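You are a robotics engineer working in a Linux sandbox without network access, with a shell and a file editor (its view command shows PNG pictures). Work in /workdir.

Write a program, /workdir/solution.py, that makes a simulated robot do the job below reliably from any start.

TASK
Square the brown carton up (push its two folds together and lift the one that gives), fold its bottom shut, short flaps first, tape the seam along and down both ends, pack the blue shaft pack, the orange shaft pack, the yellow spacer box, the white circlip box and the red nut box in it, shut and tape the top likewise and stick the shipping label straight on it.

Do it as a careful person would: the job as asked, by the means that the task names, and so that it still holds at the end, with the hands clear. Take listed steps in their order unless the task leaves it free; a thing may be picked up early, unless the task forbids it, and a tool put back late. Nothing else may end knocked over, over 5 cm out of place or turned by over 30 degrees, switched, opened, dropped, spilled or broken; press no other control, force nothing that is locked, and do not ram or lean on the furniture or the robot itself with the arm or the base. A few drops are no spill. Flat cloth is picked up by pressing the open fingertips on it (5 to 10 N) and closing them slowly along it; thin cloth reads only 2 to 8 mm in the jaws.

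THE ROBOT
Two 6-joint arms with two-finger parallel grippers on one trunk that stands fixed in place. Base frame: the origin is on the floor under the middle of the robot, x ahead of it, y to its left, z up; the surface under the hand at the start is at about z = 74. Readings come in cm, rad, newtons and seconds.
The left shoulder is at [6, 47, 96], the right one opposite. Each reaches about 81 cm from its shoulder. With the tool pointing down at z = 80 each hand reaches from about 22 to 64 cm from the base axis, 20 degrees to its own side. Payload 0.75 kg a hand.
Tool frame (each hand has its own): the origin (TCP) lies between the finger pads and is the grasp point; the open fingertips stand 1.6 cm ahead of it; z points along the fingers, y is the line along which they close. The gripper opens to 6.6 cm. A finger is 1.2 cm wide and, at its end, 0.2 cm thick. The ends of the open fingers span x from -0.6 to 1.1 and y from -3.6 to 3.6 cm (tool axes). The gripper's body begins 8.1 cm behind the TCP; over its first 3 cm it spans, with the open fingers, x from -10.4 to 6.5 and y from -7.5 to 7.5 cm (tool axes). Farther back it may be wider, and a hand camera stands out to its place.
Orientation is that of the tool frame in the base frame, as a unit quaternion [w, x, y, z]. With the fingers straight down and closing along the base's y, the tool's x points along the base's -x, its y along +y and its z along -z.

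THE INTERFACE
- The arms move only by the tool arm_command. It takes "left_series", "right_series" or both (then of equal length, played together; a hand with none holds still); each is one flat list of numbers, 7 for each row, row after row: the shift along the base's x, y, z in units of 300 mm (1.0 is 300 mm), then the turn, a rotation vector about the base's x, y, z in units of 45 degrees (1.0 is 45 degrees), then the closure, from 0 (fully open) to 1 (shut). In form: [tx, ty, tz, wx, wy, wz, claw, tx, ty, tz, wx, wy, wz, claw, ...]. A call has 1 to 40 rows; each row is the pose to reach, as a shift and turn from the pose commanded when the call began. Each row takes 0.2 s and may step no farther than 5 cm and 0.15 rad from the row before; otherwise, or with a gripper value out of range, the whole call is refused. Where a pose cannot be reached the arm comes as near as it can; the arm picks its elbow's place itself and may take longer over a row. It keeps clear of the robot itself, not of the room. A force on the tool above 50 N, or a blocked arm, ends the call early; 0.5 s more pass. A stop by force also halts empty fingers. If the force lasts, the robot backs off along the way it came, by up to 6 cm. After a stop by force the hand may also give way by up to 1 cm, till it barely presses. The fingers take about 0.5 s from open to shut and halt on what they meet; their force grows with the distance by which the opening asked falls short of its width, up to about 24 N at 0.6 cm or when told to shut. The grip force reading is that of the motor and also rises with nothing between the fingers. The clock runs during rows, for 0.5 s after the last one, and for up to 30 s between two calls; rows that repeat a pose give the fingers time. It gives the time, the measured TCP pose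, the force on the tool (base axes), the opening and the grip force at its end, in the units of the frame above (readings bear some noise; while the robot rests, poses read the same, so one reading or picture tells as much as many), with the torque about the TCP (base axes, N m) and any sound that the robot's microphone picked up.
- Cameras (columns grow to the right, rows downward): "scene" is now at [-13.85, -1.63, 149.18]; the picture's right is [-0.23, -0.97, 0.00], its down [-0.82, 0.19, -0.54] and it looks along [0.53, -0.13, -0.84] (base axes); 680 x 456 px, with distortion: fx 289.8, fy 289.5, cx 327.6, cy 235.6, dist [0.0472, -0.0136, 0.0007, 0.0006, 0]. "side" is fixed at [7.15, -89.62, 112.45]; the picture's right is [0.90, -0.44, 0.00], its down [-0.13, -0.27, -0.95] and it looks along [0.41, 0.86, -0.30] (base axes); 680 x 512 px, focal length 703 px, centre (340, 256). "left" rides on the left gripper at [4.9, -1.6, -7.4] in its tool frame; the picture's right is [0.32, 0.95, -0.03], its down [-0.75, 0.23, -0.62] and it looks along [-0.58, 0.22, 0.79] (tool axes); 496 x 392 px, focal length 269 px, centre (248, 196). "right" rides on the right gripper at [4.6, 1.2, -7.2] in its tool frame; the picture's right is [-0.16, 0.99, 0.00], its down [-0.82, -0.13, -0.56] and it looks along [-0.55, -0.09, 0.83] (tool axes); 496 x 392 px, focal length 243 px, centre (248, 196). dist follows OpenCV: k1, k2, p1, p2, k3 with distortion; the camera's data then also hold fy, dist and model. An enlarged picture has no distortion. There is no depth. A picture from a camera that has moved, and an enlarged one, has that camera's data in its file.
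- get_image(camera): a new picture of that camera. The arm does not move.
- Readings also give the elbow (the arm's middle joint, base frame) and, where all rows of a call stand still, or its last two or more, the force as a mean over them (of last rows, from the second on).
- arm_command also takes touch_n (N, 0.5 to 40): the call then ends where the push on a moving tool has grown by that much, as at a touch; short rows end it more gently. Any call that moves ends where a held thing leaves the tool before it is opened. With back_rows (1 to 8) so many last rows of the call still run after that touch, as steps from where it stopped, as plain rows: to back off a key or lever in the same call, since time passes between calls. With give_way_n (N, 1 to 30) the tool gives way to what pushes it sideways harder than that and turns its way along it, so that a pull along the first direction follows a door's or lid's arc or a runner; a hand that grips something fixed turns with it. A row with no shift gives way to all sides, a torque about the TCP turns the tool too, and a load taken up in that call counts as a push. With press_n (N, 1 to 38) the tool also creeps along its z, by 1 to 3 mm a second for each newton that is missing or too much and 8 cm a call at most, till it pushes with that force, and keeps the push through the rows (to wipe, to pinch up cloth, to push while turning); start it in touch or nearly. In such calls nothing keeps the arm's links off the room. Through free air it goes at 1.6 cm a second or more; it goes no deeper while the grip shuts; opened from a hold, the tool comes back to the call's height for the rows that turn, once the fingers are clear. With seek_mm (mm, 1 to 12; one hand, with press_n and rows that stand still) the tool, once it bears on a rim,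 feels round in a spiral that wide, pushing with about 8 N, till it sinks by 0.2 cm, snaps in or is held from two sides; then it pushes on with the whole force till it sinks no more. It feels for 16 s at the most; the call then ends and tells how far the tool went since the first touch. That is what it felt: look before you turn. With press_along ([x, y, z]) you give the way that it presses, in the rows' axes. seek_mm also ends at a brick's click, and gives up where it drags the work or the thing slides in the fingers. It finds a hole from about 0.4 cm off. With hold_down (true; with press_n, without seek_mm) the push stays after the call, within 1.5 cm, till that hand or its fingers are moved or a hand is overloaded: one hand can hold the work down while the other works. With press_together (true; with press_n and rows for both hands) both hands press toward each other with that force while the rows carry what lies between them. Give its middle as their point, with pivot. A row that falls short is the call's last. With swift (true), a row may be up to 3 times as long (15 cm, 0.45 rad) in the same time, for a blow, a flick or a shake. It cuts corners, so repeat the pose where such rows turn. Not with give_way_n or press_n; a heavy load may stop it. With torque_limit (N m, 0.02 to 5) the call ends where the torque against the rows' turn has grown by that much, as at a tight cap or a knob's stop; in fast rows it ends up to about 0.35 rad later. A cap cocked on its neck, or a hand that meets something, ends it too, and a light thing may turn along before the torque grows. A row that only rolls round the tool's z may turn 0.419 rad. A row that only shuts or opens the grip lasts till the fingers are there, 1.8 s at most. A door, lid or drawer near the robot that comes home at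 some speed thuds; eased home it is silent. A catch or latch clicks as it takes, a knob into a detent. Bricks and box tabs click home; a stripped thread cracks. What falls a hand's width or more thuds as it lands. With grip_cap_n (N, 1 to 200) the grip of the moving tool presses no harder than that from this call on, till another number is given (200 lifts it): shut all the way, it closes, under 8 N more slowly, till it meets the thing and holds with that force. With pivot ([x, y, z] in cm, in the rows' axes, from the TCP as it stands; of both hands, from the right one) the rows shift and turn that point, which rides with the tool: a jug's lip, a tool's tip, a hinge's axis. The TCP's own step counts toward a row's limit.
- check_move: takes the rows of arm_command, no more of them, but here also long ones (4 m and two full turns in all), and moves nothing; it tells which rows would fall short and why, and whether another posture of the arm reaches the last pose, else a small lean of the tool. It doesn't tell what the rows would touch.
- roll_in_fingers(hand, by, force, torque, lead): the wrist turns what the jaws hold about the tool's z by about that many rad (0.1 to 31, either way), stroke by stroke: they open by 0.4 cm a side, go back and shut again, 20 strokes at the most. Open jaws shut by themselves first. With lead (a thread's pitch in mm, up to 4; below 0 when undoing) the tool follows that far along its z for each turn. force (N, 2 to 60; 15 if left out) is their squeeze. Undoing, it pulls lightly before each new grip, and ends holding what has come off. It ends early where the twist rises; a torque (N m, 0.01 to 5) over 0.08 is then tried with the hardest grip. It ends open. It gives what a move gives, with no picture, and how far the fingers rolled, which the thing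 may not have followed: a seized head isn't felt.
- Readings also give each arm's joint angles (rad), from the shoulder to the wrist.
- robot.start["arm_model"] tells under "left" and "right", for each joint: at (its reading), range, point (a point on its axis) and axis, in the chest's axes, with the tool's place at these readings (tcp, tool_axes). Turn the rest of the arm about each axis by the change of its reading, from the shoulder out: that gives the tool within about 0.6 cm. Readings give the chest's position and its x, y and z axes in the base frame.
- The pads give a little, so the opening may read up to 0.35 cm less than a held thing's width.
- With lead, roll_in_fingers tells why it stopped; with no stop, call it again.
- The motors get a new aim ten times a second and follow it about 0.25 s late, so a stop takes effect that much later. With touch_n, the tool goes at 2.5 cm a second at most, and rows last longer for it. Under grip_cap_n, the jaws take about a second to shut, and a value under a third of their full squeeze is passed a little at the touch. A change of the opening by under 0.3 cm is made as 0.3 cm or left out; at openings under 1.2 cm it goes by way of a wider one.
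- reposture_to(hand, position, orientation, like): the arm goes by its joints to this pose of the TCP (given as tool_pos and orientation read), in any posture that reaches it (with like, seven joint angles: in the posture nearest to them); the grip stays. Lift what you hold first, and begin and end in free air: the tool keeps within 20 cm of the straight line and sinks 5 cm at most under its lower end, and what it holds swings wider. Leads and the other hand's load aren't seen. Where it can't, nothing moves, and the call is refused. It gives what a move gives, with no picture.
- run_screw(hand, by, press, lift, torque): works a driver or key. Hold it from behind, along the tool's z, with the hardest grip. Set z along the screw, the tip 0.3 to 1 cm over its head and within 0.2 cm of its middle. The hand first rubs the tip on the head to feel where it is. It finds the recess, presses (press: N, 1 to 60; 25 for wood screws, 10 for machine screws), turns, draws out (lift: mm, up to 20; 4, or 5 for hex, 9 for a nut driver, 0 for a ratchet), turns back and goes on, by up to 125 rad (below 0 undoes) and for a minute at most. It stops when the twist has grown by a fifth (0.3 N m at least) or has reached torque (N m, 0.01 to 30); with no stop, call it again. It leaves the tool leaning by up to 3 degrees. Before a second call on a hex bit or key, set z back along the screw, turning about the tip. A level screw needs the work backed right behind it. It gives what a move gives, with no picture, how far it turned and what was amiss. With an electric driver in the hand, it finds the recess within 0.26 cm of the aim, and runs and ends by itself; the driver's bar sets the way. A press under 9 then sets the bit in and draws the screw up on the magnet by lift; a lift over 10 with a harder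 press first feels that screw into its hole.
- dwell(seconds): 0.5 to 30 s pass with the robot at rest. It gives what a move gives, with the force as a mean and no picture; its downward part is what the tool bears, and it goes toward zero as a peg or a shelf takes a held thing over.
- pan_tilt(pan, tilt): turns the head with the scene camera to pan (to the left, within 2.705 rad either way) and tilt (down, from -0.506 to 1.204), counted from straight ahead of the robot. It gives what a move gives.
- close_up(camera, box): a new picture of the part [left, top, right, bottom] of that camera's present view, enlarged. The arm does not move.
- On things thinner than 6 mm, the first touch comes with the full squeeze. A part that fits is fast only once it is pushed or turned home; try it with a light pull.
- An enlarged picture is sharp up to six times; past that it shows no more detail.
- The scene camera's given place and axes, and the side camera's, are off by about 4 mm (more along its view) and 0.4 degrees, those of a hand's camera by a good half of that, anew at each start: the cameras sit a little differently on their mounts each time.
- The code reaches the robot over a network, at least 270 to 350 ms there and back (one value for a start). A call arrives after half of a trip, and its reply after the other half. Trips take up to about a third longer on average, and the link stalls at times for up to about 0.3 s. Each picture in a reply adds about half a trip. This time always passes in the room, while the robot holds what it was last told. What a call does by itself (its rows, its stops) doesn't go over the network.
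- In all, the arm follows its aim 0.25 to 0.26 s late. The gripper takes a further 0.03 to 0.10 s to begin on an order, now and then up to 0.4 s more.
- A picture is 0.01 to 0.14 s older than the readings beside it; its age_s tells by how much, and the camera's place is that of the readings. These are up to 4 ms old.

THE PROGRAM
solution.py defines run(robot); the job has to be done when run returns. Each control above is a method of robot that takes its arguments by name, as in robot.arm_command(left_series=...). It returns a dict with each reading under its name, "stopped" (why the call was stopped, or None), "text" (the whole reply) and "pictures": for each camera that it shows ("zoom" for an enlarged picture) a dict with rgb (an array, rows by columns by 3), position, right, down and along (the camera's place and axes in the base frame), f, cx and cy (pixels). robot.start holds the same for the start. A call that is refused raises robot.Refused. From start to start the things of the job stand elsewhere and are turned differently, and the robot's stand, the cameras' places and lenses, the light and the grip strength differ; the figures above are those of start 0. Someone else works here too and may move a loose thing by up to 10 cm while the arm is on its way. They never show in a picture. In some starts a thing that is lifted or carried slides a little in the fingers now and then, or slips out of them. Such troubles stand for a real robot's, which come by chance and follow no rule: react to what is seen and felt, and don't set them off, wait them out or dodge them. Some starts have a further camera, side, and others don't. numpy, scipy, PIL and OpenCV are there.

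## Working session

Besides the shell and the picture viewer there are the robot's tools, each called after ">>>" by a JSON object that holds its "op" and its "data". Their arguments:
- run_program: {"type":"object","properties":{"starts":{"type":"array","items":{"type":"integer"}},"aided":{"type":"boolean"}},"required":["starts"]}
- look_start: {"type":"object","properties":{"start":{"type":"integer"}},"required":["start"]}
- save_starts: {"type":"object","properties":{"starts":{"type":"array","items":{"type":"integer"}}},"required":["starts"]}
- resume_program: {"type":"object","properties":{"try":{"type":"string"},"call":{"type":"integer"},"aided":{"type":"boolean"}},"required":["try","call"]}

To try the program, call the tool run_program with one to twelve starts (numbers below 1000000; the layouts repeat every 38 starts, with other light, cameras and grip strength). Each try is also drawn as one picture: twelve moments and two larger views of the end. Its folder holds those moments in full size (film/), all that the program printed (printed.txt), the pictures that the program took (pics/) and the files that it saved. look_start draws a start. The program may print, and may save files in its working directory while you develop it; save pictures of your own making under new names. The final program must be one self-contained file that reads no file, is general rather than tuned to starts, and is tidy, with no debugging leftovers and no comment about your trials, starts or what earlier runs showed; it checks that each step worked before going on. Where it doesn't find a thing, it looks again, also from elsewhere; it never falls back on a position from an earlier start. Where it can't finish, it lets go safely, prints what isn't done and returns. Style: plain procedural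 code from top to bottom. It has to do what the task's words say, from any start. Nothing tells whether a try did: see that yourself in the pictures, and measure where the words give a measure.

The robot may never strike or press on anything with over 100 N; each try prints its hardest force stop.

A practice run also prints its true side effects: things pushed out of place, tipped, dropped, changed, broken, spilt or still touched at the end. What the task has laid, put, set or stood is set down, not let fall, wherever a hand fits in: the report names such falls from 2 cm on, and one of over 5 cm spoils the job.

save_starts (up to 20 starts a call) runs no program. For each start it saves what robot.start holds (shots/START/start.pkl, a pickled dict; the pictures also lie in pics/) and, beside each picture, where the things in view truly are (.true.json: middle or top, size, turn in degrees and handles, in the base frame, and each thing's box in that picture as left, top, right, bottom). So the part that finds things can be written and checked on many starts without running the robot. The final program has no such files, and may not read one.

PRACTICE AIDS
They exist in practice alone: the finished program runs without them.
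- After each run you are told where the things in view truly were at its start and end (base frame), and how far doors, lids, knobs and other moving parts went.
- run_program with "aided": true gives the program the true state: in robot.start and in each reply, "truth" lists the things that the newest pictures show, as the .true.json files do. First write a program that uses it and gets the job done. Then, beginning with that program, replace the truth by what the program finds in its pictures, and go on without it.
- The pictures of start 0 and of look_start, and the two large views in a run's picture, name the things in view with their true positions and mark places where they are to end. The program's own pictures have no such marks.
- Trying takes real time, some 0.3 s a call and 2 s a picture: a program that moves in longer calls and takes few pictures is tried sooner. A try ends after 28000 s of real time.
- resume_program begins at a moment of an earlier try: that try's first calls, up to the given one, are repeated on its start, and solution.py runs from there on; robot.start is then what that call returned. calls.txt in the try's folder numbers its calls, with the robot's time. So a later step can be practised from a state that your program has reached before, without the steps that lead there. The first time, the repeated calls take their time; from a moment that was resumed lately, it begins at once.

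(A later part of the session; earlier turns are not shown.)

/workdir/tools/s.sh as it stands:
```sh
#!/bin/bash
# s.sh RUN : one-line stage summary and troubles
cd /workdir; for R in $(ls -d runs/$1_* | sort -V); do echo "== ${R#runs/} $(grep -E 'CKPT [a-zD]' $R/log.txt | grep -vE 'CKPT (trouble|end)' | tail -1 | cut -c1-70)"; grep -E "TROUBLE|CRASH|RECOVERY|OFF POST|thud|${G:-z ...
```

>>> {"op": "run_program", "data": {"starts": [1,15,36,33,11,23,5,19,20,28], "aided": true}}

```text
start 1: the program ran to its end; ended at 1202 s after 533 calls; force stops 0; side effects: none; picture: runs/096_start1/film.png
truly, at the start (base frame, cm): brown carton middle [45.8, -4.9, 74.0], turned -81.0 degrees; blue shaft pack middle [68.4, -23.3, 75.0], turned -75.0 degrees; brown carton inside top [41.4, -5.6, 82.2], turned -81.0 degrees; orange shaft pack middle [62.5, 7.2, 75.0], turned -80.0 degrees; yellow spacer box middle [38.8, 33.4, 75.5], turned -100.0 degrees; white circlip box middle [30.9, 21.8, 75.5], turned -109.0 degrees; red nut box middle [41.2, 18.1, 75.5], turned -128.0 degrees; shipping label middle [50.2, 29.2, 81.2], turned -81.0 degrees; label feeder middle [52.7, 29.6, 77.4], turned -81.0 degrees; brown carton left bottom flap middle [36.3, -0.8, 74.7], turned to 0.0 degrees (shut 90.0, open 0.0); brown carton front bottom flap middle [36.8, -6.3, 74.0], turned to 0.0 degrees (shut 90.0, open 0.0); brown carton back bottom flap middle [39.3, -22.1, 75.0], turned to 0.0 degrees (shut 90.0, open 0.0); brown carton left wall middle [44.9, 0.6, 74.7], turned to 2.0 degrees (shut 90.0, open 0.0); brown carton back wall middle [48.3, -20.7, 75.0], turned to 178.0 degrees (shut 90.0, open 0.0); brown carton right bottom flap middle [40.6, -27.5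, 74.3], turned to -0.0 degrees (shut 90.0, open 0.0); brown carton left top flap middle [53.6, 1.9, 74.7], turned to 0.0 degrees (shut 90.0, open 0.0)
truly, at the end (base frame, cm): brown carton middle [43.9, -0.3, 79.3], turned -92.0 degrees; blue shaft pack middle [33.0, 0.0, 76.1], turned 88.0 degrees; brown carton inside top [35.8, 0.0, 74.7], turned -92.0 degrees; orange shaft pack middle [62.1, 0.0, 75.2], turned -66.0 degrees; yellow spacer box middle [40.9, 37.2, 75.5], turned 121.0 degrees; white circlip box middle [27.8, 23.1, 75.5], turned -90.0 degrees; red nut box middle [25.2, 33.1, 75.5], turned 120.0 degrees; shipping label middle [50.2, 29.2, 81.2], turned -81.0 degrees
truly, parts that move: brown carton left bottom flap turns from 90 (shut) to 0 (open) degrees: 0 at the start, -14.6 to 101.5 on the way, 89.8 at the end; brown carton front bottom flap turns from 90 (shut) to 0 (open) degrees: 0 at the start, -0.4 to 89.3 on the way, 89.2 at the end; brown carton back bottom flap turns from 90 (shut) to 0 (open) degrees: 0 at the start, -0.5 to 90.3 on the way, 90.1 at the end; brown carton left wall turns from 90 (shut) to 0 (open) degrees: 2 at the start, 2 to 99.1 on the way, 90.3 at the end; brown carton back wall turns from 90 (shut) to 0 (open) degrees: 178 at the start, 45 to 178 on the way, 89.7 at the end; brown carton right bottom flap turns from 90 (shut) to 0 (open) degrees: -0 at the start, -15.9 to 107.4 on the way, 89.8 at the end; brown carton left top flap turns from 90 (shut) to 0 (open) degrees: 0 at the start, -15.3 to 2.8 on the way, -15.3 at the end; brown carton front top flap turns from 90 (shut) to 0 (open) degrees: 0 at the start, -9.9 to 0.6 on the way, -9.9 at the end
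Trouble in packing the orange shaft pack: the orange shaft pack is out of reach.
Trouble in packing the orange shaft pack: the orange shaft pack is out of reach.
Trouble in packing the orange shaft pack: the orange shaft pack is out of reach.

start 15: the program ran to its end; ended at 1798 s after 820 calls; force stops 0; side effects: white circlip box was let fall 2 cm into its place; picture: runs/096_start15/film.png
truly, at the start (base frame, cm): brown carton middle [46.7, -3.0, 75.3], turned -86.0 degrees; blue shaft pack middle [66.7, 12.0, 76.3], turned 95.0 degrees; brown carton inside top [42.3, -3.4, 83.5], turned -86.0 degrees; orange shaft pack middle [69.5, -18.8, 76.3], turned -72.0 degrees; yellow spacer box middle [37.2, 23.6, 76.7], turned 82.0 degrees; white circlip box middle [46.9, 34.8, 76.7], turned -90.0 degrees; red nut box middle [47.1, 20.9, 76.7], turned -145.0 degrees; shipping label middle [58.6, 33.3, 82.4], turned -98.0 degrees; brown carton back bottom flap middle [38.8, -19.7, 76.3], turned to 0.0 degrees (shut 90.0, open 0.0); brown carton front bottom flap middle [37.6, -3.7, 75.3], turned to 0.0 degrees (shut 90.0, open 0.0); brown carton left bottom flap middle [37.6, 1.8, 76.0], turned to 0.0 degrees (shut 90.0, open 0.0); brown carton right bottom flap middle [39.6, -25.1, 75.6], turned to -0.0 degrees (shut 90.0, open 0.0); brown carton back wall middle [47.9, -19.0, 76.3], turned to 178.0 degrees (shut 90.0, open 0.0); brown carton left wall middle [46.3, 2.5, 76.0], turned to 2.0 degrees (shut 90.0, open 0.0); label feeder middle [61.2, 32.9, 78.7], turned -98.0 degrees; brown carton right wall middle [48.3, -24.5, 75.6], turned to 2.0 degrees (shut 90.0, open 0.0)
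truly, at the end (base frame, cm): brown carton middle [44.2, 0.2, 80.9], turned -91.0 degrees; blue shaft pack middle [32.5, 0.6, 77.3], turned 87.0 degrees; brown carton inside top [36.2, 0.3, 76.1], turned -91.0 degrees; orange shaft pack middle [38.4, 0.4, 77.5], turned -91.0 degrees; yellow spacer box middle [35.4, -8.1, 80.1], turned 87.0 degrees; white circlip box middle [30.8, 32.1, 76.7], turned 91.0 degrees; red nut box middle [39.0, 34.3, 76.7], turned 90.0 degrees; shipping label middle [58.6, 33.3, 82.4], turned -98.0 degrees; brown carton left wall middle [36.3, 14.1, 80.5], turned to 90.8 degrees (shut 90.0, open 0.0); brown carton left top flap middle [36.0, 15.2, 89.1], turned to -15.4 degrees (shut 90.0, open 0.0); brown carton left bottom flap middle [36.3, 10.1, 75.8], turned to 89.7 degrees (shut 90.0, open 0.0); label feeder middle [61.2, 32.9, 78.7], turned -98.0 degrees; brown carton back wall middle [27.9, 0.7, 80.2], turned to 89.2 degrees (shut 90.0, open 0.0); brown carton back bottom flap middle [32.1, 0.6, 75.3], turned to 89.9 degrees (shut 90.0, open 0.0); brown carton back top flap middle [26.8, 0.7, 89.3], turned to -10.1 degrees (shut 90.0, open 0.0); brown carton front bottom flap middle [40.3, 0.2, 75.5], turned to 88.7 degrees (shut 90.0, open 0.0)
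truly, parts that move: brown carton back bottom flap turns from 90 (shut) to 0 (open) degrees: 0 at the start, -1 to 90.3 on the way, 89.9 at the end; brown carton front bottom flap turns from 90 (shut) to 0 (open) degrees: 0 at the start, -0.6 to 88.9 on the way, 88.7 at the end; brown carton left bottom flap turns from 90 (shut) to 0 (open) degrees: 0 at the start, -14 to 102 on the way, 89.7 at the end; brown carton right bottom flap turns from 90 (shut) to 0 (open) degrees: -0 at the start, -9.8 to 107 on the way, 89.7 at the end; brown carton back wall turns from 90 (shut) to 0 (open) degrees: 178 at the start, 45 to 178 on the way, 89.2 at the end; brown carton left wall turns from 90 (shut) to 0 (open) degrees: 2 at the start, 2 to 98.4 on the way, 90.8 at the end; brown carton right wall turns from 90 (shut) to 0 (open) degrees: 2 at the start, 2 to 135 on the way, 90.8 at the end; brown carton back top flap turns from 90 (shut) to 0 (open) degrees: 0 at the start, -10.3 to 1.6 on the way, -10.1 at the end
Trouble in finding the things: left hand out of reach, approached as far as the arm can: row 24 (row 24: joint 4, 6 at its end (1 is at the shoulder); short by 0.4 cm and 0.0 rad).
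Trouble in shutting and taping its bottom: the carton is not as expected.
Trouble in shutting and taping its bottom: the carton is not as expected.

start 36: the program ran to its end; ended at 1715 s after 733 calls; force stops 0; side effects: none; picture: runs/096_start36/film.png
truly, at the start (base frame, cm): brown carton middle [45.5, -17.2, 74.3], turned -94.0 degrees; blue shaft pack middle [63.4, -13.1, 75.3], turned -90.0 degrees; brown carton inside top [41.1, -16.9, 82.5], turned -94.0 degrees; orange shaft pack middle [63.2, -40.7, 75.3], turned -93.0 degrees; yellow spacer box middle [49.8, 1.6, 75.8], turned 168.0 degrees; white circlip box middle [47.2, 13.4, 75.7], turned 176.0 degrees; red nut box middle [34.3, 17.7, 75.7], turned 33.0 degrees; shipping label middle [57.4, 15.1, 81.5], turned -94.0 degrees; brown carton front bottom flap middle [36.4, -16.6, 74.3], turned to 0.0 degrees (shut 90.0, open 0.0); brown carton left bottom flap middle [37.2, -11.1, 75.0], turned to 0.0 degrees (shut 90.0, open 0.0); brown carton back bottom flap middle [35.3, -32.5, 75.3], turned to 0.0 degrees (shut 90.0, open 0.0); brown carton left wall middle [45.9, -11.7, 75.0], turned to 2.0 degrees (shut 90.0, open 0.0); brown carton back wall middle [44.4, -33.1, 75.3], turned to 178.0 degrees (shut 90.0, open 0.0); brown carton front top flap middle [54.6, -17.8, 74.3], turned to 0.0 degrees (shut 90.0, open 0.0); brown carton left top flap middle [54.6, -12.3, 75.0], turned to 0.0 degrees (shut 90.0, open 0.0); brown carton back top flap middle [53.5, -33.8, 75.3], turned to 0.0 degrees (shut 90.0, open 0.0)
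truly, at the end (base frame, cm): brown carton middle [44.3, -11.9, 79.4], turned -54.0 degrees; blue shaft pack middle [35.3, -18.6, 76.3], turned -55.0 degrees; brown carton inside top [37.6, -16.7, 74.9], turned -54.0 degrees; orange shaft pack middle [39.7, -15.2, 76.3], turned 126.0 degrees; yellow spacer box middle [33.0, -9.8, 79.4], turned -54.0 degrees; white circlip box middle [37.7, -16.9, 79.4], turned -55.0 degrees; red nut box middle [42.8, -23.9, 79.4], turned 125.0 degrees; shipping label middle [40.4, -14.4, 84.6], turned -143.0 degrees; red tape gun middle [48.3, -59.0, 76.8], turned -48.0 degrees
truly, parts that move: brown carton front bottom flap turns from 90 (shut) to 0 (open) degrees: 0 at the start, -0.2 to 90.1 on the way, 90 at the end; brown carton left bottom flap turns from 90 (shut) to 0 (open) degrees: 0 at the start, -13.6 to 102.5 on the way, 89.7 at the end; brown carton back bottom flap turns from 90 (shut) to 0 (open) degrees: 0 at the start, -0.6 to 90.3 on the way, 90 at the end; brown carton left wall turns from 90 (shut) to 0 (open) degrees: 2 at the start, 2 to 98.3 on the way, 90.3 at the end; brown carton back wall turns from 90 (shut) to 0 (open) degrees: 178 at the start, 45 to 178 on the way, 89.7 at the end; brown carton front top flap turns from 90 (shut) to 0 (open) degrees: 0 at the start, -9.7 to 90.3 on the way, 90.2 at the end; brown carton left top flap turns from 90 (shut) to 0 (open) degrees: 0 at the start, -15.7 to 102.2 on the way, 89.9 at the end; brown carton back top flap turns from 90 (shut) to 0 (open) degrees: 0 at the start, -9.3 to 90.3 on the way, 90.1 at the end
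Trouble in shutting and taping its bottom: the left arm does not reach.

start 33: the program ran to its end; ended at 899 s after 413 calls; force stops 1, the hardest at 50 N; side effects: ct carton is still touched; picture: runs/096_start33/film.png
truly, at the start (base frame, cm): brown carton middle [46.1, 3.7, 74.1], turned -95.0 degrees; blue shaft pack middle [68.8, 22.4, 75.2], turned 172.0 degrees; brown carton inside top [41.7, 4.1, 82.3], turned -95.0 degrees; orange shaft pack middle [61.2, -20.8, 75.2], turned -98.0 degrees; yellow spacer box middle [43.1, 23.8, 75.5], turned 157.0 degrees; white circlip box middle [43.3, 41.3, 75.5], turned -58.0 degrees; red nut box middle [33.7, 24.9, 75.5], turned 89.0 degrees; shipping label middle [58.5, 35.8, 81.3], turned -95.0 degrees; brown carton front bottom flap middle [37.0, 4.5, 74.1], turned to 0.0 degrees (shut 90.0, open 0.0); brown carton back bottom flap middle [35.7, -11.5, 75.1], turned to 0.0 degrees (shut 90.0, open 0.0); brown carton left bottom flap middle [37.9, 9.9, 74.8], turned to 0.0 degrees (shut 90.0, open 0.0); brown carton back wall middle [44.8, -12.2, 75.1], turned to 178.0 degrees (shut 90.0, open 0.0); brown carton left wall middle [46.6, 9.2, 74.8], turned to 2.0 degrees (shut 90.0, open 0.0); label feeder middle [61.1, 35.6, 77.5], turned -95.0 degrees; brown carton front top flap middle [55.2, 2.9, 74.1], turned to 0.0 degrees (shut 90.0, open 0.0); brown carton back top flap middle [53.9, -13.0, 75.1], turned to 0.0 degrees (shut 90.0, open 0.0)
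truly, at the end (base frame, cm): brown carton middle [22.0, -2.1, 86.2], turned -70.0 degrees; blue shaft pack middle [68.8, 22.4, 75.2], turned 172.0 degrees; brown carton inside top [29.0, 0.8, 91.5], turned -70.0 degrees; orange shaft pack middle [61.2, -20.8, 75.2], turned -98.0 degrees; yellow spacer box middle [42.0, 27.5, 75.5], turned -90.0 degrees; white circlip box middle [43.3, 41.3, 75.5], turned -58.0 degrees; red nut box middle [33.9, 31.8, 75.5], turned -90.0 degrees; shipping label middle [58.5, 35.8, 81.3], turned -95.0 degrees
truly, parts that move: brown carton front bottom flap turns from 90 (shut) to 0 (open) degrees: 0 at the start, -0.6 to 89.5 on the way, 85.9 at the end; brown carton back bottom flap turns from 90 (shut) to 0 (open) degrees: 0 at the start, -1.1 to 90.3 on the way, 86.1 at the end; brown carton left bottom flap turns from 90 (shut) to 0 (open) degrees: 0 at the start, -14.9 to 103 on the way, 89.5 at the end; brown carton back wall turns from 90 (shut) to 0 (open) degrees: 178 at the start, 45 to 178 on the way, 90.1 at the end; brown carton left wall turns from 90 (shut) to 0 (open) degrees: 2 at the start, 2 to 99.2 on the way, 89.9 at the end; brown carton front top flap turns from 90 (shut) to 0 (open) degrees: 0 at the start, -0.9 to 3.5 on the way, -0.9 at the end; brown carton back top flap turns from 90 (shut) to 0 (open) degrees: 0 at the start, 0 to 3.3 on the way, 1.3 at the end; brown carton left top flap turns from 90 (shut) to 0 (open) degrees: 0 at the start, 0 to 0 on the way, -0 at the end
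Trouble in taking the gun: stopped in row 7 (right hand): the force on the tool passed its limit at 50 N (the readings are from after the stop); the commanded pose is now the measured one.
Trouble in turning it over: the left hand has no room.
Trouble in turning it over: the left hand has no room.
Trouble in turning it over: the left hand has no room.

start 11: the program ran to its end; ended at 1063 s after 519 calls; force stops 0; side effects: none; picture: runs/096_start11/film.png
truly, at the start (base frame, cm): brown carton middle [38.9, -7.7, 74.3], turned -100.0 degrees; blue shaft pack middle [60.5, -25.2, 75.3], turned -102.0 degrees; brown carton inside top [34.5, -6.9, 82.5], turned -100.0 degrees; orange shaft pack middle [56.6, -3.4, 75.3], turned -100.0 degrees; yellow spacer box middle [35.9, 28.7, 75.8], turned 153.0 degrees; white circlip box middle [49.7, 10.0, 75.9], turned -41.0 degrees; red nut box middle [65.8, 12.0, 75.8], turned -27.0 degrees; shipping label middle [54.2, 23.1, 81.5], turned -100.0 degrees; brown carton back bottom flap middle [27.1, -21.8, 75.3], turned to 0.0 degrees (shut 90.0, open 0.0); brown carton back wall middle [36.1, -23.4, 75.3], turned to 178.0 degrees (shut 90.0, open 0.0); brown carton front bottom flap middle [29.9, -6.1, 74.3], turned to 0.0 degrees (shut 90.0, open 0.0); brown carton left bottom flap middle [31.2, -0.7, 75.0], turned to 0.0 degrees (shut 90.0, open 0.0); brown carton left wall middle [39.9, -2.2, 75.0], turned to 2.0 degrees (shut 90.0, open 0.0); brown carton back top flap middle [45.1, -25.0, 75.3], turned to 0.0 degrees (shut 90.0, open 0.0); brown carton front top flap middle [47.9, -9.3, 74.3], turned to 0.0 degrees (shut 90.0, open 0.0); brown carton left top flap middle [48.5,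 -3.8, 75.0], turned to 0.0 degrees (shut 90.0, open 0.0)
truly, at the end (base frame, cm): brown carton middle [39.1, -7.8, 74.3], turned -101.0 degrees; blue shaft pack middle [60.5, -25.2, 75.3], turned -102.0 degrees; brown carton inside top [34.7, -7.0, 82.5], turned -101.0 degrees; orange shaft pack middle [56.6, -3.4, 75.3], turned -100.0 degrees; yellow spacer box middle [35.9, 28.7, 75.8], turned 153.0 degrees; white circlip box middle [49.7, 10.0, 75.9], turned -41.0 degrees; red nut box middle [65.8, 12.0, 75.8], turned -27.0 degrees; shipping label middle [54.2, 23.1, 81.5], turned -100.0 degrees; brown carton left wall middle [40.1, -2.4, 75.0], turned to 2.0 degrees (shut 90.0, open 0.0); brown carton left bottom flap middle [31.5, -0.8, 75.0], turned to 0.0 degrees (shut 90.0, open 0.0); brown carton left top flap middle [48.7, -4.0, 75.0], turned to 0.0 degrees (shut 90.0, open 0.0); brown carton front bottom flap middle [30.1, -6.1, 74.3], turned to 0.0 degrees (shut 90.0, open 0.0); brown carton front top flap middle [48.1, -9.5, 74.3], turned to 0.0 degrees (shut 90.0, open 0.0); label feeder middle [56.8, 22.7, 77.7], turned -100.0 degrees; brown carton back wall middle [36.1, -23.5, 75.3], turned to 178.0 degrees (shut 90.0, open 0.0); brown carton back bottom flap middle [27.2, -21.8, 75.3], turned to 0.0 degrees (shut 90.0, open 0.0)
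truly, parts that move: brown carton back bottom flap turns from 90 (shut) to 0 (open) degrees: 0 at the start, 0 to 0 on the way, 0 at the end; brown carton back wall turns from 90 (shut) to 0 (open) degrees: 178 at the start, 178 to 178 on the way, 178 at the end; brown carton front bottom flap turns from 90 (shut) to 0 (open) degrees: 0 at the start, 0 to 0 on the way, 0 at the end; brown carton left bottom flap turns from 90 (shut) to 0 (open) degrees: 0 at the start, 0 to 0 on the way, 0 at the end; brown carton left wall turns from 90 (shut) to 0 (open) degrees: 2 at the start, 2 to 2 on the way, 2 at the end; brown carton back top flap turns from 90 (shut) to 0 (open) degrees: 0 at the start, 0 to 0 on the way, 0 at the end; brown carton front top flap turns from 90 (shut) to 0 (open) degrees: 0 at the start, 0 to 0 on the way, 0 at the end; brown carton left top flap turns from 90 (shut) to 0 (open) degrees: 0 at the start, 0 to 0 on the way, 0 at the end
Trouble in finding the things: left hand out of reach, approached as far as the arm can: row 24 (row 24: joint 4, 6 at its end (1 is at the shoulder); short by 1.2 cm and 0.0 rad).
Trouble in finding the things: left hand out of reach, approached as far as the arm can: row 24 (row 24: joint 4, 6 at its end (1 is at the shoulder); short by 0.6 cm and 0.0 rad).
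While clearing the hands: the left arm does not reach.
Trouble in finding the things: left hand out of reach, approached as far as the arm can: row 24 (row 24: joint 4, 6 at its end (1 is at the shoulder); short by 1.4 cm and 0.0 rad).
While clearing the hands: the left arm does not reach.
While clearing the hands: the left arm does not reach.
While clearing the hands: the left arm does not reach.

start 23: the program ran to its end; ended at 1155 s after 502 calls; force stops 1, the hardest at 50 N; side effects: none; picture: runs/096_start23/film.png
truly, at the start (base frame, cm): brown carton middle [35.7, -3.5, 74.0], turned -93.0 degrees; blue shaft pack middle [53.2, -27.7, 75.0], turned -88.0 degrees; brown carton inside top [31.3, -3.3, 82.2], turned -93.0 degrees; orange shaft pack middle [56.5, 6.9, 75.0], turned 76.0 degrees; yellow spacer box middle [31.8, 19.6, 75.6], turned 159.0 degrees; white circlip box middle [31.5, 32.9, 75.6], turned -97.0 degrees; red nut box middle [48.6, 15.9, 75.7], turned 86.0 degrees; shipping label middle [44.4, 34.0, 81.1], turned -86.0 degrees; brown carton back wall middle [35.0, -19.5, 74.9], turned to 178.0 degrees (shut 90.0, open 0.0); brown carton back bottom flap middle [25.9, -19.1, 74.9], turned to 0.0 degrees (shut 90.0, open 0.0); brown carton front bottom flap middle [26.6, -3.1, 74.0], turned to 0.0 degrees (shut 90.0, open 0.0); brown carton left wall middle [36.0, 2.0, 74.7], turned to 2.0 degrees (shut 90.0, open 0.0); brown carton back top flap middle [44.1, -19.9, 74.9], turned to 0.0 degrees (shut 90.0, open 0.0); brown carton front top flap middle [44.8, -3.9, 74.0], turned to 0.0 degrees (shut 90.0, open 0.0); brown carton left bottom flap middle [27.2, 2.4, 74.7], turned to 0.0 degrees (shut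 90.0, open 0.0); brown carton right wall middle [34.7, -25.0, 74.3], turned to 2.0 degrees (shut 90.0, open 0.0)
truly, at the end (base frame, cm): brown carton middle [35.1, -12.0, 87.0], turned -48.0 degrees; blue shaft pack middle [53.2, -27.7, 75.0], turned -88.0 degrees; brown carton inside top [41.2, -6.5, 91.4], turned -48.0 degrees; orange shaft pack middle [56.5, 6.9, 75.0], turned 76.0 degrees; yellow spacer box middle [22.1, 32.0, 75.6], turned -180.0 degrees; white circlip box middle [31.5, 32.9, 75.6], turned -97.0 degrees; red nut box middle [27.7, 24.0, 75.6], turned -180.0 degrees; shipping label middle [44.4, 34.0, 81.1], turned -86.0 degrees
truly, parts that move: brown carton back wall turns from 90 (shut) to 0 (open) degrees: 178 at the start, 45 to 178 on the way, 87.7 at the end; brown carton back bottom flap turns from 90 (shut) to 0 (open) degrees: 0 at the start, -1.5 to 90.3 on the way, 90.2 at the end; brown carton front bottom flap turns from 90 (shut) to 0 (open) degrees: 0 at the start, -1.1 to 90.3 on the way, 90.2 at the end; brown carton left wall turns from 90 (shut) to 0 (open) degrees: 2 at the start, 2 to 99.6 on the way, 92.3 at the end; brown carton back top flap turns from 90 (shut) to 0 (open) degrees: 0 at the start, 0 to 1.5 on the way, 1.3 at the end; brown carton front top flap turns from 90 (shut) to 0 (open) degrees: 0 at the start, -0.9 to 0.1 on the way, -0.7 at the end; brown carton left bottom flap turns from 90 (shut) to 0 (open) degrees: 0 at the start, -15.3 to 105.5 on the way, 89.9 at the end; brown carton right wall turns from 90 (shut) to 0 (open) degrees: 2 at the start, 2 to 135 on the way, 92.3 at the end
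Trouble in shutting and taping its bottom: the right arm does not reach.
Trouble in shutting and taping its bottom: stopped in row 7 (left hand): the force on the tool passed its limit at 50 N (the readings are from after the stop); the commanded pose is now the measured one.
Trouble in shutting and taping its bottom: the right hand has no room.

start 5: the program ran to its end; ended at 934 s after 421 calls; force stops 0; side effects: none; picture: runs/096_start5/film.png
truly, at the start (base frame, cm): blue shaft pack middle [67.6, -13.6, 74.4], turned -75.0 degrees; brown carton inside top [39.2, 0.7, 81.6], turned -77.0 degrees; orange shaft pack middle [61.4, 11.9, 74.4], turned -75.0 degrees; yellow spacer box middle [25.7, 23.5, 74.9], turned -79.0 degrees; white circlip box middle [37.3, 21.7, 74.9], turned 106.0 degrees; red nut box middle [48.7, 23.3, 74.9], turned -151.0 degrees; shipping label middle [45.3, 36.1, 80.5], turned -77.0 degrees; brown carton front bottom flap middle [34.6, -0.4, 73.4], turned to 0.0 degrees (shut 90.0, open 0.0); brown carton back bottom flap middle [38.4, -16.0, 74.3], turned to 0.0 degrees (shut 90.0, open 0.0); label feeder middle [47.8, 36.7, 76.8], turned -77.0 degrees; brown carton left bottom flap middle [33.7, 5.0, 74.1], turned to 0.0 degrees (shut 90.0, open 0.0); brown carton back wall middle [47.2, -13.8, 74.3], turned to 178.0 degrees (shut 90.0, open 0.0); brown carton right bottom flap middle [40.0, -21.2, 73.7], turned to -0.0 degrees (shut 90.0, open 0.0); brown carton left wall middle [42.2, 7.1, 74.1], turned to 2.0 degrees (shut 90.0, open 0.0); brown carton right wall middle [48.5, -19.2, 73.7], turned to 2.0 degrees (shut 90.0, open 0.0); brown carton front top flap middle [52.4, 3.8, 73.4], turned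 to 0.0 degrees (shut 90.0, open 0.0)
truly, at the end (base frame, cm): brown carton middle [42.9, -0.3, 78.7], turned -91.0 degrees; blue shaft pack middle [67.6, -13.6, 74.4], turned -75.0 degrees; brown carton inside top [34.8, -0.2, 74.1], turned -91.0 degrees; orange shaft pack middle [61.4, 11.9, 74.4], turned -75.0 degrees; yellow spacer box middle [25.7, 23.5, 74.9], turned -79.0 degrees; white circlip box middle [27.8, 33.9, 74.9], turned -90.0 degrees; red nut box middle [35.7, 28.7, 74.9], turned 89.0 degrees; shipping label middle [45.3, 36.1, 80.5], turned -77.0 degrees
truly, parts that move: brown carton front bottom flap turns from 90 (shut) to 0 (open) degrees: 0 at the start, -1.2 to 89.2 on the way, 89.1 at the end; brown carton back bottom flap turns from 90 (shut) to 0 (open) degrees: 0 at the start, -1.4 to 90.3 on the way, 90 at the end; brown carton left bottom flap turns from 90 (shut) to 0 (open) degrees: 0 at the start, -13.8 to 107.7 on the way, 89.7 at the end; brown carton back wall turns from 90 (shut) to 0 (open) degrees: 178 at the start, 45 to 178 on the way, 88.4 at the end; brown carton right bottom flap turns from 90 (shut) to 0 (open) degrees: -0 at the start, -15.5 to 107 on the way, 89.7 at the end; brown carton left wall turns from 90 (shut) to 0 (open) degrees: 2 at the start, 2 to 98.9 on the way, 91.6 at the end; brown carton right wall turns from 90 (shut) to 0 (open) degrees: 2 at the start, 2 to 135 on the way, 91.6 at the end; brown carton front top flap turns from 90 (shut) to 0 (open) degrees: 0 at the start, -8.8 to 1.2 on the way, -8.8 at the end
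Trouble in packing the blue shaft pack: the blue shaft pack is out of reach.
Trouble in packing the blue shaft pack: the blue shaft pack is out of reach.
Trouble in packing the blue shaft pack: the blue shaft pack is out of reach.

start 19: the program ran to its end; ended at 2082 s after 935 calls; force stops 0; side effects: none; picture: runs/096_start19/film.png
truly, at the start (base frame, cm): brown carton middle [44.0, -22.2, 75.2], turned -111.0 degrees; blue shaft pack middle [67.8, -17.3, 76.2], turned -114.0 degrees; brown carton inside top [39.8, -20.6, 83.3], turned -111.0 degrees; orange shaft pack middle [58.6, -42.1, 76.2], turned -92.0 degrees; yellow spacer box middle [34.0, 0.0, 76.8], turned -98.0 degrees; white circlip box middle [43.8, 18.2, 76.6], turned -158.0 degrees; red nut box middle [44.5, 9.2, 76.6], turned -81.0 degrees; shipping label middle [59.4, 11.2, 82.3], turned -79.0 degrees; brown carton back bottom flap middle [29.8, -33.9, 76.1], turned to 0.0 degrees (shut 90.0, open 0.0); brown carton back wall middle [38.4, -37.1, 76.1], turned to 178.0 degrees (shut 90.0, open 0.0); brown carton front bottom flap middle [35.5, -19.0, 75.2], turned to 0.0 degrees (shut 90.0, open 0.0); brown carton back top flap middle [46.9, -40.4, 76.1], turned to 0.0 degrees (shut 90.0, open 0.0); brown carton left bottom flap middle [37.8, -13.9, 75.8], turned to 0.0 degrees (shut 90.0, open 0.0); brown carton left wall middle [45.9, -17.0, 75.8], turned to 2.0 degrees (shut 90.0, open 0.0); brown carton front top flap middle [52.6, -25.4, 75.2], turned to 0.0 degrees (shut 90.0, open 0.0); brown carton left top flap middle [54.1, -20.1, 75.8], turned to 0.0 degrees (shut 90.0, open 0.0)
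truly, at the end (base frame, cm): brown carton middle [44.4, -12.4, 80.2], turned -53.0 degrees; blue shaft pack middle [35.8, -19.1, 77.1], turned -52.0 degrees; brown carton inside top [37.9, -17.3, 75.8], turned -53.0 degrees; orange shaft pack middle [40.1, -15.7, 77.1], turned -53.0 degrees; yellow spacer box middle [33.1, -10.7, 80.4], turned 127.0 degrees; white circlip box middle [37.8, -16.7, 80.4], turned 128.0 degrees; red nut box middle [43.2, -24.5, 80.4], turned 127.0 degrees; shipping label middle [40.8, -15.1, 85.8], turned -143.0 degrees; red tape gun middle [43.0, -66.1, 77.7], turned 32.0 degrees; brown carton right top flap middle [43.7, -24.9, 84.9], turned to 89.5 degrees (shut 90.0, open 0.0)
truly, parts that move: brown carton back bottom flap turns from 90 (shut) to 0 (open) degrees: 0 at the start, -1.5 to 90.3 on the way, 90 at the end; brown carton back wall turns from 90 (shut) to 0 (open) degrees: 178 at the start, 45 to 178 on the way, 89.7 at the end; brown carton front bottom flap turns from 90 (shut) to 0 (open) degrees: 0 at the start, -1.1 to 90.3 on the way, 90 at the end; brown carton back top flap turns from 90 (shut) to 0 (open) degrees: 0 at the start, -10.1 to 90.1 on the way, 85.9 at the end; brown carton left bottom flap turns from 90 (shut) to 0 (open) degrees: 0 at the start, -14.4 to 106.3 on the way, 89.7 at the end; brown carton left wall turns from 90 (shut) to 0 (open) degrees: 2 at the start, 2 to 97.5 on the way, 90.3 at the end; brown carton front top flap turns from 90 (shut) to 0 (open) degrees: 0 at the start, -8.7 to 90.1 on the way, 86.5 at the end; brown carton left top flap turns from 90 (shut) to 0 (open) degrees: 0 at the start, -14.9 to 103.5 on the way, 89.5 at the end
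Trouble in shutting and taping its bottom: the tape does not lie all along the seam and down both ends.
Trouble in taking the gun: stopped in row 6 (right hand): the held thing left the tool; the commanded pose is now the measured one.
Trouble in sticking the label on: left hand out of reach, approached as far as the arm can: row 22 (row 22: joint 6 at its end (1 is at the shoulder); short by 0.4 cm and 0.052 rad).
While clearing the hands: the left arm does not reach.
While clearing the hands: the left arm does not reach.
While clearing the hands: the left arm does not reach.

start 20: the program ran to its end; ended at 1383 s after 568 calls; force stops 0; side effects: ct carton left top is still touched; ct carton back top is still touched; ct carton right top is still touched; ct carton front top is still touched; picture: runs/096_start20/film.png
truly, at the start (base frame, cm): brown carton middle [44.3, -0.7, 74.1], turned -92.0 degrees; blue shaft pack middle [64.3, -24.6, 75.1], turned -84.0 degrees; brown carton inside top [39.8, -0.5, 82.2], turned -92.0 degrees; orange shaft pack middle [63.7, 7.4, 75.1], turned -90.0 degrees; yellow spacer box middle [42.9, 37.6, 75.4], turned 138.0 degrees; white circlip box middle [30.3, 18.5, 75.4], turned 103.0 degrees; red nut box middle [43.8, 28.4, 75.4], turned 12.0 degrees; shipping label middle [54.1, 31.2, 81.2], turned -89.0 degrees; brown carton left bottom flap middle [35.8, 5.2, 74.7], turned to 0.0 degrees (shut 90.0, open 0.0); label feeder middle [56.7, 31.2, 77.4], turned -89.0 degrees; brown carton left wall middle [44.5, 4.8, 74.7], turned to 2.0 degrees (shut 90.0, open 0.0); brown carton front bottom flap middle [35.2, -0.3, 74.1], turned to 0.0 degrees (shut 90.0, open 0.0); brown carton back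 bottom flap middle [34.6, -16.3, 75.0], turned to 0.0 degrees (shut 90.0, open 0.0); brown carton left top flap middle [53.2, 4.5, 74.7], turned to 0.0 degrees (shut 90.0, open 0.0); brown carton back wall middle [43.7, -16.6, 75.0], turned to 178.0 degrees (shut 90.0, open 0.0); brown carton front top flap middle [53.4, -1.0, 74.1], turned to 0.0 degrees (shut 90.0, open 0.0)
truly, at the end (base frame, cm): brown carton middle [44.3, -12.6, 79.1], turned -52.0 degrees; blue shaft pack middle [35.5, -19.1, 76.0], turned 126.0 degrees; brown carton inside top [37.8, -17.6, 74.7], turned -52.0 degrees; orange shaft pack middle [39.8, -15.7, 76.0], turned -52.0 degrees; yellow spacer box middle [43.0, -24.1, 79.2], turned 128.0 degrees; white circlip box middle [32.7, -10.5, 79.2], turned -52.0 degrees; red nut box middle [37.9, -17.4, 79.2], turned -52.0 degrees; shipping label middle [54.1, 31.2, 81.2], turned -89.0 degrees; brown carton left top flap middle [31.6, -9.9, 83.6], turned to 92.5 degrees (shut 90.0, open 0.0); brown carton right top flap middle [43.6, -24.9, 83.6], turned to 92.6 degrees (shut 90.0, open 0.0); brown carton left wall middle [29.3, -6.5, 79.1], turned to 92.2 degrees (shut 90.0, open 0.0); brown carton right wall middle [46.0, -28.2, 79.1], turned to 92.2 degrees (shut 90.0, open 0.0); brown carton back top flap middle [34.0, -19.8, 85.6], turned to 69.1 degrees (shut 90.0, open 0.0); brown carton front top flap middle [41.2, -15.0, 85.4], turned to 72.6 degrees (shut 90.0, open 0.0); brown carton left bottom flap middle [31.6, -9.9, 74.4], turned to 89.7 degrees (shut 90.0, open 0.0); brown carton right bottom flap middle [43.6, -24.9, 74.4], turned to 89.7 degrees (shut 90.0, open 0.0)
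truly, parts that move: brown carton left bottom flap turns from 90 (shut) to 0 (open) degrees: 0 at the start, -14.3 to 106.7 on the way, 89.7 at the end; brown carton left wall turns from 90 (shut) to 0 (open) degrees: 2 at the start, 2 to 97.1 on the way, 92.2 at the end; brown carton front bottom flap turns from 90 (shut) to 0 (open) degrees: 0 at the start, -0.9 to 89.5 on the way, 89.4 at the end; brown carton back bottom flap turns from 90 (shut) to 0 (open) degrees: 0 at the start, -1.1 to 90.3 on the way, 90 at the end; brown carton left top flap turns from 90 (shut) to 0 (open) degrees: 0 at the start, -16 to 107.3 on the way, 92.5 at the end; brown carton back wall turns from 90 (shut) to 0 (open) degrees: 178 at the start, 45 to 178 on the way, 87.8 at the end; brown carton front top flap turns from 90 (shut) to 0 (open) degrees: 0 at the start, -9.6 to 72.7 on the way, 72.6 at the end; brown carton back top flap turns from 90 (shut) to 0 (open) degrees: 0 at the start, -10.3 to 69.2 on the way, 69.1 at the end

start 28: the program ran to its end; ended at 984 s after 437 calls; force stops 0; side effects: none; picture: runs/096_start28/film.png
truly, at the start (base frame, cm): brown carton middle [41.9, 2.9, 74.5], turned -89.0 degrees; blue shaft pack middle [59.0, 10.3, 75.5], turned 95.0 degrees; brown carton inside top [37.5, 2.8, 82.6], turned -89.0 degrees; orange shaft pack middle [62.3, -17.7, 75.5], turned -96.0 degrees; yellow spacer box middle [39.1, 34.8, 75.9], turned 21.0 degrees; white circlip box middle [30.5, 29.1, 75.9], turned 78.0 degrees; red nut box middle [47.6, 24.7, 75.9], turned -15.0 degrees; shipping label middle [50.9, 36.1, 81.6], turned -89.0 degrees; brown carton front bottom flap middle [32.8, 2.7, 74.5], turned to 0.0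 degrees (shut 90.0, open 0.0); brown carton back bottom flap middle [33.2, -13.3, 75.4], turned to 0.0 degrees (shut 90.0, open 0.0); brown carton left bottom flap middle [33.1, 8.2, 75.1], turned to 0.0 degrees (shut 90.0, open 0.0); brown carton back wall middle [42.3, -13.1, 75.4], turned to 178.0 degrees (shut 90.0, open 0.0); brown carton left wall middle [41.8, 8.4, 75.1], turned to 2.0 degrees (shut 90.0, open 0.0); brown carton front top flap middle [51.1, 3.1, 74.5], turned to 0.0 degrees (shut 90.0, open 0.0); brown carton left top flap middle [50.6, 8.6, 75.1], turned to 0.0 degrees (shut 90.0, open 0.0); brown carton back top flap middle [51.4, -12.9, 75.4], turned to 0.0 degrees (shut 90.0, open 0.0)
truly, at the end (base frame, cm): brown carton middle [44.2, -0.6, 79.5], turned -93.0 degrees; blue shaft pack middle [59.0, 10.3, 75.5], turned 95.0 degrees; brown carton inside top [36.0, -0.1, 75.1], turned -93.0 degrees; orange shaft pack middle [62.3, -17.7, 75.5], turned -96.0 degrees; yellow spacer box middle [39.1, 34.8, 75.9], turned 21.0 degrees; white circlip box middle [30.5, 29.1, 75.9], turned 78.0 degrees; red nut box middle [28.1, 39.1, 75.9], turned 91.0 degrees; shipping label middle [50.9, 36.1, 81.6], turned -89.0 degrees; brown carton left top flap middle [36.8, 14.6, 88.1], turned to -16.3 degrees (shut 90.0, open 0.0); label feeder middle [53.5, 36.1, 77.8], turned -89.0 degrees; brown carton left wall middle [36.8, 13.4, 79.5], turned to 89.2 degrees (shut 90.0, open 0.0); brown carton left bottom flap middle [36.6, 9.4, 74.8], turned to 89.8 degrees (shut 90.0, open 0.0); brown carton front top flap middle [44.9, -0.7, 88.6], turned to -10.9 degrees (shut 90.0, open 0.0); brown carton front bottom flap middle [40.1, -0.4, 74.5], turned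 to 90.1 degrees (shut 90.0, open 0.0); brown carton back bottom flap middle [31.9, -0.1, 74.5], turned to 90.1 degrees (shut 90.0, open 0.0); brown carton back top flap middle [27.0, 0.2, 88.6], turned to -11.5 degrees (shut 90.0, open 0.0)
truly, parts that move: brown carton front bottom flap turns from 90 (shut) to 0 (open) degrees: 0 at the start, 0 to 90.3 on the way, 90.1 at the end; brown carton back bottom flap turns from 90 (shut) to 0 (open) degrees: 0 at the start, 0 to 90.3 on the way, 90.1 at the end; brown carton left bottom flap turns from 90 (shut) to 0 (open) degrees: 0 at the start, -14.4 to 102.9 on the way, 89.8 at the end; brown carton back wall turns from 90 (shut) to 0 (open) degrees: 178 at the start, 45 to 178 on the way, 90.8 at the end; brown carton left wall turns from 90 (shut) to 0 (open) degrees: 2 at the start, 2 to 98.8 on the way, 89.2 at the end; brown carton front top flap turns from 90 (shut) to 0 (open) degrees: 0 at the start, -10.9 to 1.1 on the way, -10.9 at the end; brown carton left top flap turns from 90 (shut) to 0 (open) degrees: 0 at the start, -16.3 to 0 on the way, -16.3 at the end; brown carton back top flap turns from 90 (shut) to 0 (open) degrees: 0 at the start, -11.5 to 1.4 on the way, -11.5 at the end
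Trouble in spreading its flaps: the flaps do not stay apart.
Trouble in packing the blue shaft pack: stopped in row 7 (left hand): the held thing left the tool; the commanded pose is now the measured one.
Trouble in packing the blue shaft pack: the red nut box was moved.
```

```bash
cd /workdir && G='RETRY' W=260 tools/s.sh 096; grep -v ' ok ' /tmp/all.txt | cut -c1-300
```

```text
== 096_start1 399 CKPT packing the orange shaft pack t 920.60 cpu 70.84
494 TROUBLE the orange shaft pack is out of reach (pack:2256 draw_nearer:2162 cleared_drawing_plan:2157)
509 TROUBLE the orange shaft pack is out of reach (pack:2256 draw_nearer:2162 cleared_drawing_plan:2157)
521 TROUBLE the orange shaft pack is out of reach (pack:2256 draw_nearer:2162 cleared_drawing_plan:2157)
533 TROUBLE the orange shaft pack is out of reach (pack:2256 draw_nearer:2162 cleared_drawing_plan:2157)
533 CRASH Trouble the orange shaft pack is out of reach (job:2557 run:2451 dev_trouble:2544 run:2447 pack:2256 draw_nearer:2162 cleared_drawing_plan:2157)
== 096_start5 383 CKPT packing the blue shaft pack t 882.60 cpu 74.36
385 TROUBLE the blue shaft pack is out of reach (pack:2256 draw_nearer:2162 cleared_drawing_plan:2157)
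397 TROUBLE the blue shaft pack is out of reach (pack:2256 draw_nearer:2162 cleared_drawing_plan:2157)
409 TROUBLE the blue shaft pack is out of reach (pack:2256 draw_nearer:2162 cleared_drawing_plan:2157)
421 TROUBLE the blue shaft pack is out of reach (pack:2256 draw_nearer:2162 cleared_drawing_plan:2157)
421 CRASH Trouble the blue shaft pack is out of reach (job:2557 run:2451 dev_trouble:2544 run:2447 pack:2256 draw_nearer:2162 cleared_drawing_plan:2157)
== 096_start11 
125 OFF POSTURE left [ 0.88  0.69  1.78 -0.05 -0.05  0.09] [ 0.87  0.69  1.79  3.01  0.06 -2.97]
126 TROUBLE left hand out of reach, approached as far as the arm can: row 24 (row 24: joint 4, 6 at its end (1 is at the shoulder); short by 1.2 cm and 0.0 rad) (survey:1144 feel_table:1100 move:475 follow:366 go_on_after:381)
257 OFF POSTURE left [ 0.88  0.68  1.79 -0.15 -0.05  0.18] [ 0.88  0.68  1.79  3.01  0.05 -2.98]
258 TROUBLE left hand out of reach, approached as far as the arm can: row 24 (row 24: joint 4, 6 at its end (1 is at the shoulder); short by 0.6 cm and 0.0 rad) (survey:1144 feel_table:1100 move:475 follow:366 go_on_after:381)
264 RECOVERY the left arm does not reach
387 OFF POSTURE left [ 0.89  0.63  1.81  0.21  0.03 -0.17] [ 0.88  0.62  1.81  0.53  0.03 -0.5 ]
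388 OFF POSTURE left [ 0.88  0.68  1.79 -0.26 -0.04  0.29] [ 0.88  0.68  1.8   2.97  0.05 -2.94]
389 OFF POSTURE left [ 0.88  0.69  1.79 -0.15 -0.06  0.18] [ 0.88  0.69  1.8   3.02  0.06 -2.99]
390 TROUBLE left hand out of reach, approached as far as the arm can: row 24 (row 24: joint 4, 6 at its end (1 is at the shoulder); short by 1.4 cm and 0.0 rad) (survey:1144 feel_table:1100 move:475 follow:366 go_on_after:381)
391 RECOVERY the left arm does not reach
393 RECOVERY the left arm does not reach
395 RECOVERY the left arm does not reach
518 OFF POSTURE left [ 0.88  0.69  1.77 -0.14 -0.04  0.17] [ 0.87  0.69  1.77  2.96  0.05 -2.93]
519 TROUBLE left hand out of reach, approached as far as the arm can: row 25 (row 25: joint 4, 6 at its end (1 is at the shoulder); short by 1.4 cm and 0.0 rad) (survey:1144 feel_table:1100 move:475 follow:366 go_on_after:381)
519 CRASH Trouble left hand out of reach, approached as far as the arm can: row 25 (row 25: joint 4, 6 at its end (1 is at the shoulder); short by 1.4 cm and 0.0 rad) (job:2557 run:2451 dev_trouble:2544 run:2447 survey:1144 feel_table:1100 move:475 follow:366 
== 096_start15 810 CKPT packing the white circlip box t 1778.10 cpu 127.43
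127 OFF POSTURE left [ 0.77  0.66  1.8  -0.07 -0.03  0.11] [ 0.76  0.66  1.8   2.89  0.03 -2.86]
128 OFF POSTURE left [ 0.77  0.66  1.8  -0.13 -0.04  0.17] [ 0.76  0.67  1.8   2.97  0.04 -2.94]
129 TROUBLE left hand out of reach, approached as far as the arm can: row 24 (row 24: joint 4, 6 at its end (1 is at the shoulder); short by 0.4 cm and 0.0 rad) (survey:1144 feel_table:1100 move:475 follow:366 go_on_after:381)
263 OFF POSTURE left [ 0.77  0.67  1.77  0.18  0.01 -0.14] [ 0.76  0.67  1.78 -0.32  0.    0.35]
373 TROUBLE the carton is not as expected (seal:1924 fold_shut:1599 see_shut:1408 see_standing:1399 fit_carton:1176)
427 TROUBLE the carton is not as expected (seal:1924 fold_shut:1599 see_shut:1408 see_standing:1399 fit_carton:1176)
820 TROUBLE stopped in row 4 (left hand): the held thing left the tool; the commanded pose is now the measured one (pack:2262 take:1672 move:475 follow:366 go_on_after:381)
820 CRASH Trouble stopped in row 4 (left hand): the held thing left the tool; the commanded pose is now the measured one (job:2557 run:2451 dev_trouble:2544 run:2447 pack:2262 take:1672 move:475 follow:366 go_on_after:381)
== 096_start19 935 CKPT DONE t 2080.40 cpu 102.59
469 TROUBLE the tape does not lie all along the seam and down both ends (seal:1921)
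794 RETRY stopped in row 6 (right hand): the held thing left the tool; the commanded pose is now the measured one
890 TROUBLE left hand out of reach, approached as far as the arm can: row 22 (row 22: joint 6 at its end (1 is at the shoulder); short by 0.4 cm and 0.052 rad) (stick_label:2372 peel_label:2361 travel:558 travel_to_posture:543 follow:366 go_on_after:381)
891 RECOVERY the left arm does not reach
893 RECOVERY the left arm does not reach
895 RECOVERY the left arm does not reach
== 096_start20 552 CKPT shutting and taping its top t 1334.70 cpu 84.11
567 CRASH Refused row 1 steps farther than a row can; nothing moved (job:2557 run:2447 seal:1924 fold_shut:1591 draw_long_flaps_over:1561 with_both:1489 move:475 follow:366 go_on_after:385 follow:356 ask:233 call:68 _answer:54)
== 096_start23 231 CKPT shutting and taping its bottom t 533.20 cpu 62.62
425 TROUBLE the right arm does not reach (seal:1927 run_tape:1876 move:474)
471 TROUBLE stopped in row 7 (left hand): the force on the tool passed its limit at 50 N (the readings are from after the stop); the commanded pose is now the measured one (seal:1924 fold_shut:1593 press_long_flaps_down:1571 move:475 follow:366 go_on_after:381
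490 TROUBLE the right hand has no room (seal:1919 tape_on_right_end:1910 roomiest:461)
502 TROUBLE the right hand has no room (seal:1919 tape_on_right_end:1910 roomiest:461)
502 CRASH Trouble the right hand has no room (job:2557 run:2451 dev_trouble:2544 run:2447 seal:1919 tape_on_right_end:1910 roomiest:461)
== 096_start28 382 CKPT packing the blue shaft pack t 884.40 cpu 65.96
363 TROUBLE the flaps do not stay apart (splay_flaps:2006)
397 TROUBLE stopped in row 7 (left hand): the held thing left the tool; the commanded pose is now the measured one (pack:2256 draw_nearer:2162 cleared_drawing_plan:2154 clear_boxes:2229 move_aside:2208 put_down:1715 move:475 follow:366 go_on_after:381)
417 TROUBLE the red nut box was moved (pack:2256 draw_nearer:2162 cleared_drawing_plan:2154 clear_boxes:2229 move_aside:2207 take:1665 grasp:1656 check_unmoved:1614)
437 TROUBLE the red nut box was moved (pack:2256 draw_nearer:2162 cleared_drawing_plan:2154 clear_boxes:2229 move_aside:2207 take:1665 grasp:1656 check_unmoved:1614)
437 CRASH Trouble the red nut box was moved (job:2557 run:2451 dev_trouble:2544 run:2447 pack:2256 draw_nearer:2162 cleared_drawing_plan:2154 clear_boxes:2229 move_aside:2207 take:1665 grasp:1656 check_unmoved:1614)
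== 096_start33 379 CKPT turning it over t 838.70 cpu 65.00
277 RETRY stopped in row 7 (right hand): the force on the tool passed its limit at 50 N (the readings are from after the stop); the commanded pose is now the measured one
379 TROUBLE the left hand has no room (<lambda>:2436 carry_by_ends:1966 come_to_carton:1414 <lambda>:1966 route_of:1961 roomiest:461)
393 TROUBLE the left hand has no room (<lambda>:2436 carry_by_ends:1966 come_to_carton:1414 <lambda>:1966 route_of:1961 roomiest:461)
403 TROUBLE the left hand has no room (<lambda>:2436 carry_by_ends:1966 come_to_carton:1414 <lambda>:1966 route_of:1961 roomiest:461)
413 TROUBLE the left hand has no room (<lambda>:2436 carry_by_ends:1966 come_to_carton:1414 <lambda>:1966 route_of:1961 roomiest:461)
413 CRASH Trouble the left hand has no room (job:2557 run:2451 dev_trouble:2544 run:2447 <lambda>:2436 carry_by_ends:1966 come_to_carton:1414 <lambda>:1966 route_of:1961 roomiest:461)
== 096_start36 733 CKPT DONE t 1712.30 cpu 92.69
271 TROUBLE the left arm does not reach (seal:1927 run_tape:1855 move:474)
[26] search 13 1;search 13 1;draw blue right 10.82 RRRppppRp (0 12 25);search 6000 failed;26 TROUBLE the orange is out of reach ['pack:274', 'draw_nearer:180', 'cleared_drawing_plan:175'];
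```

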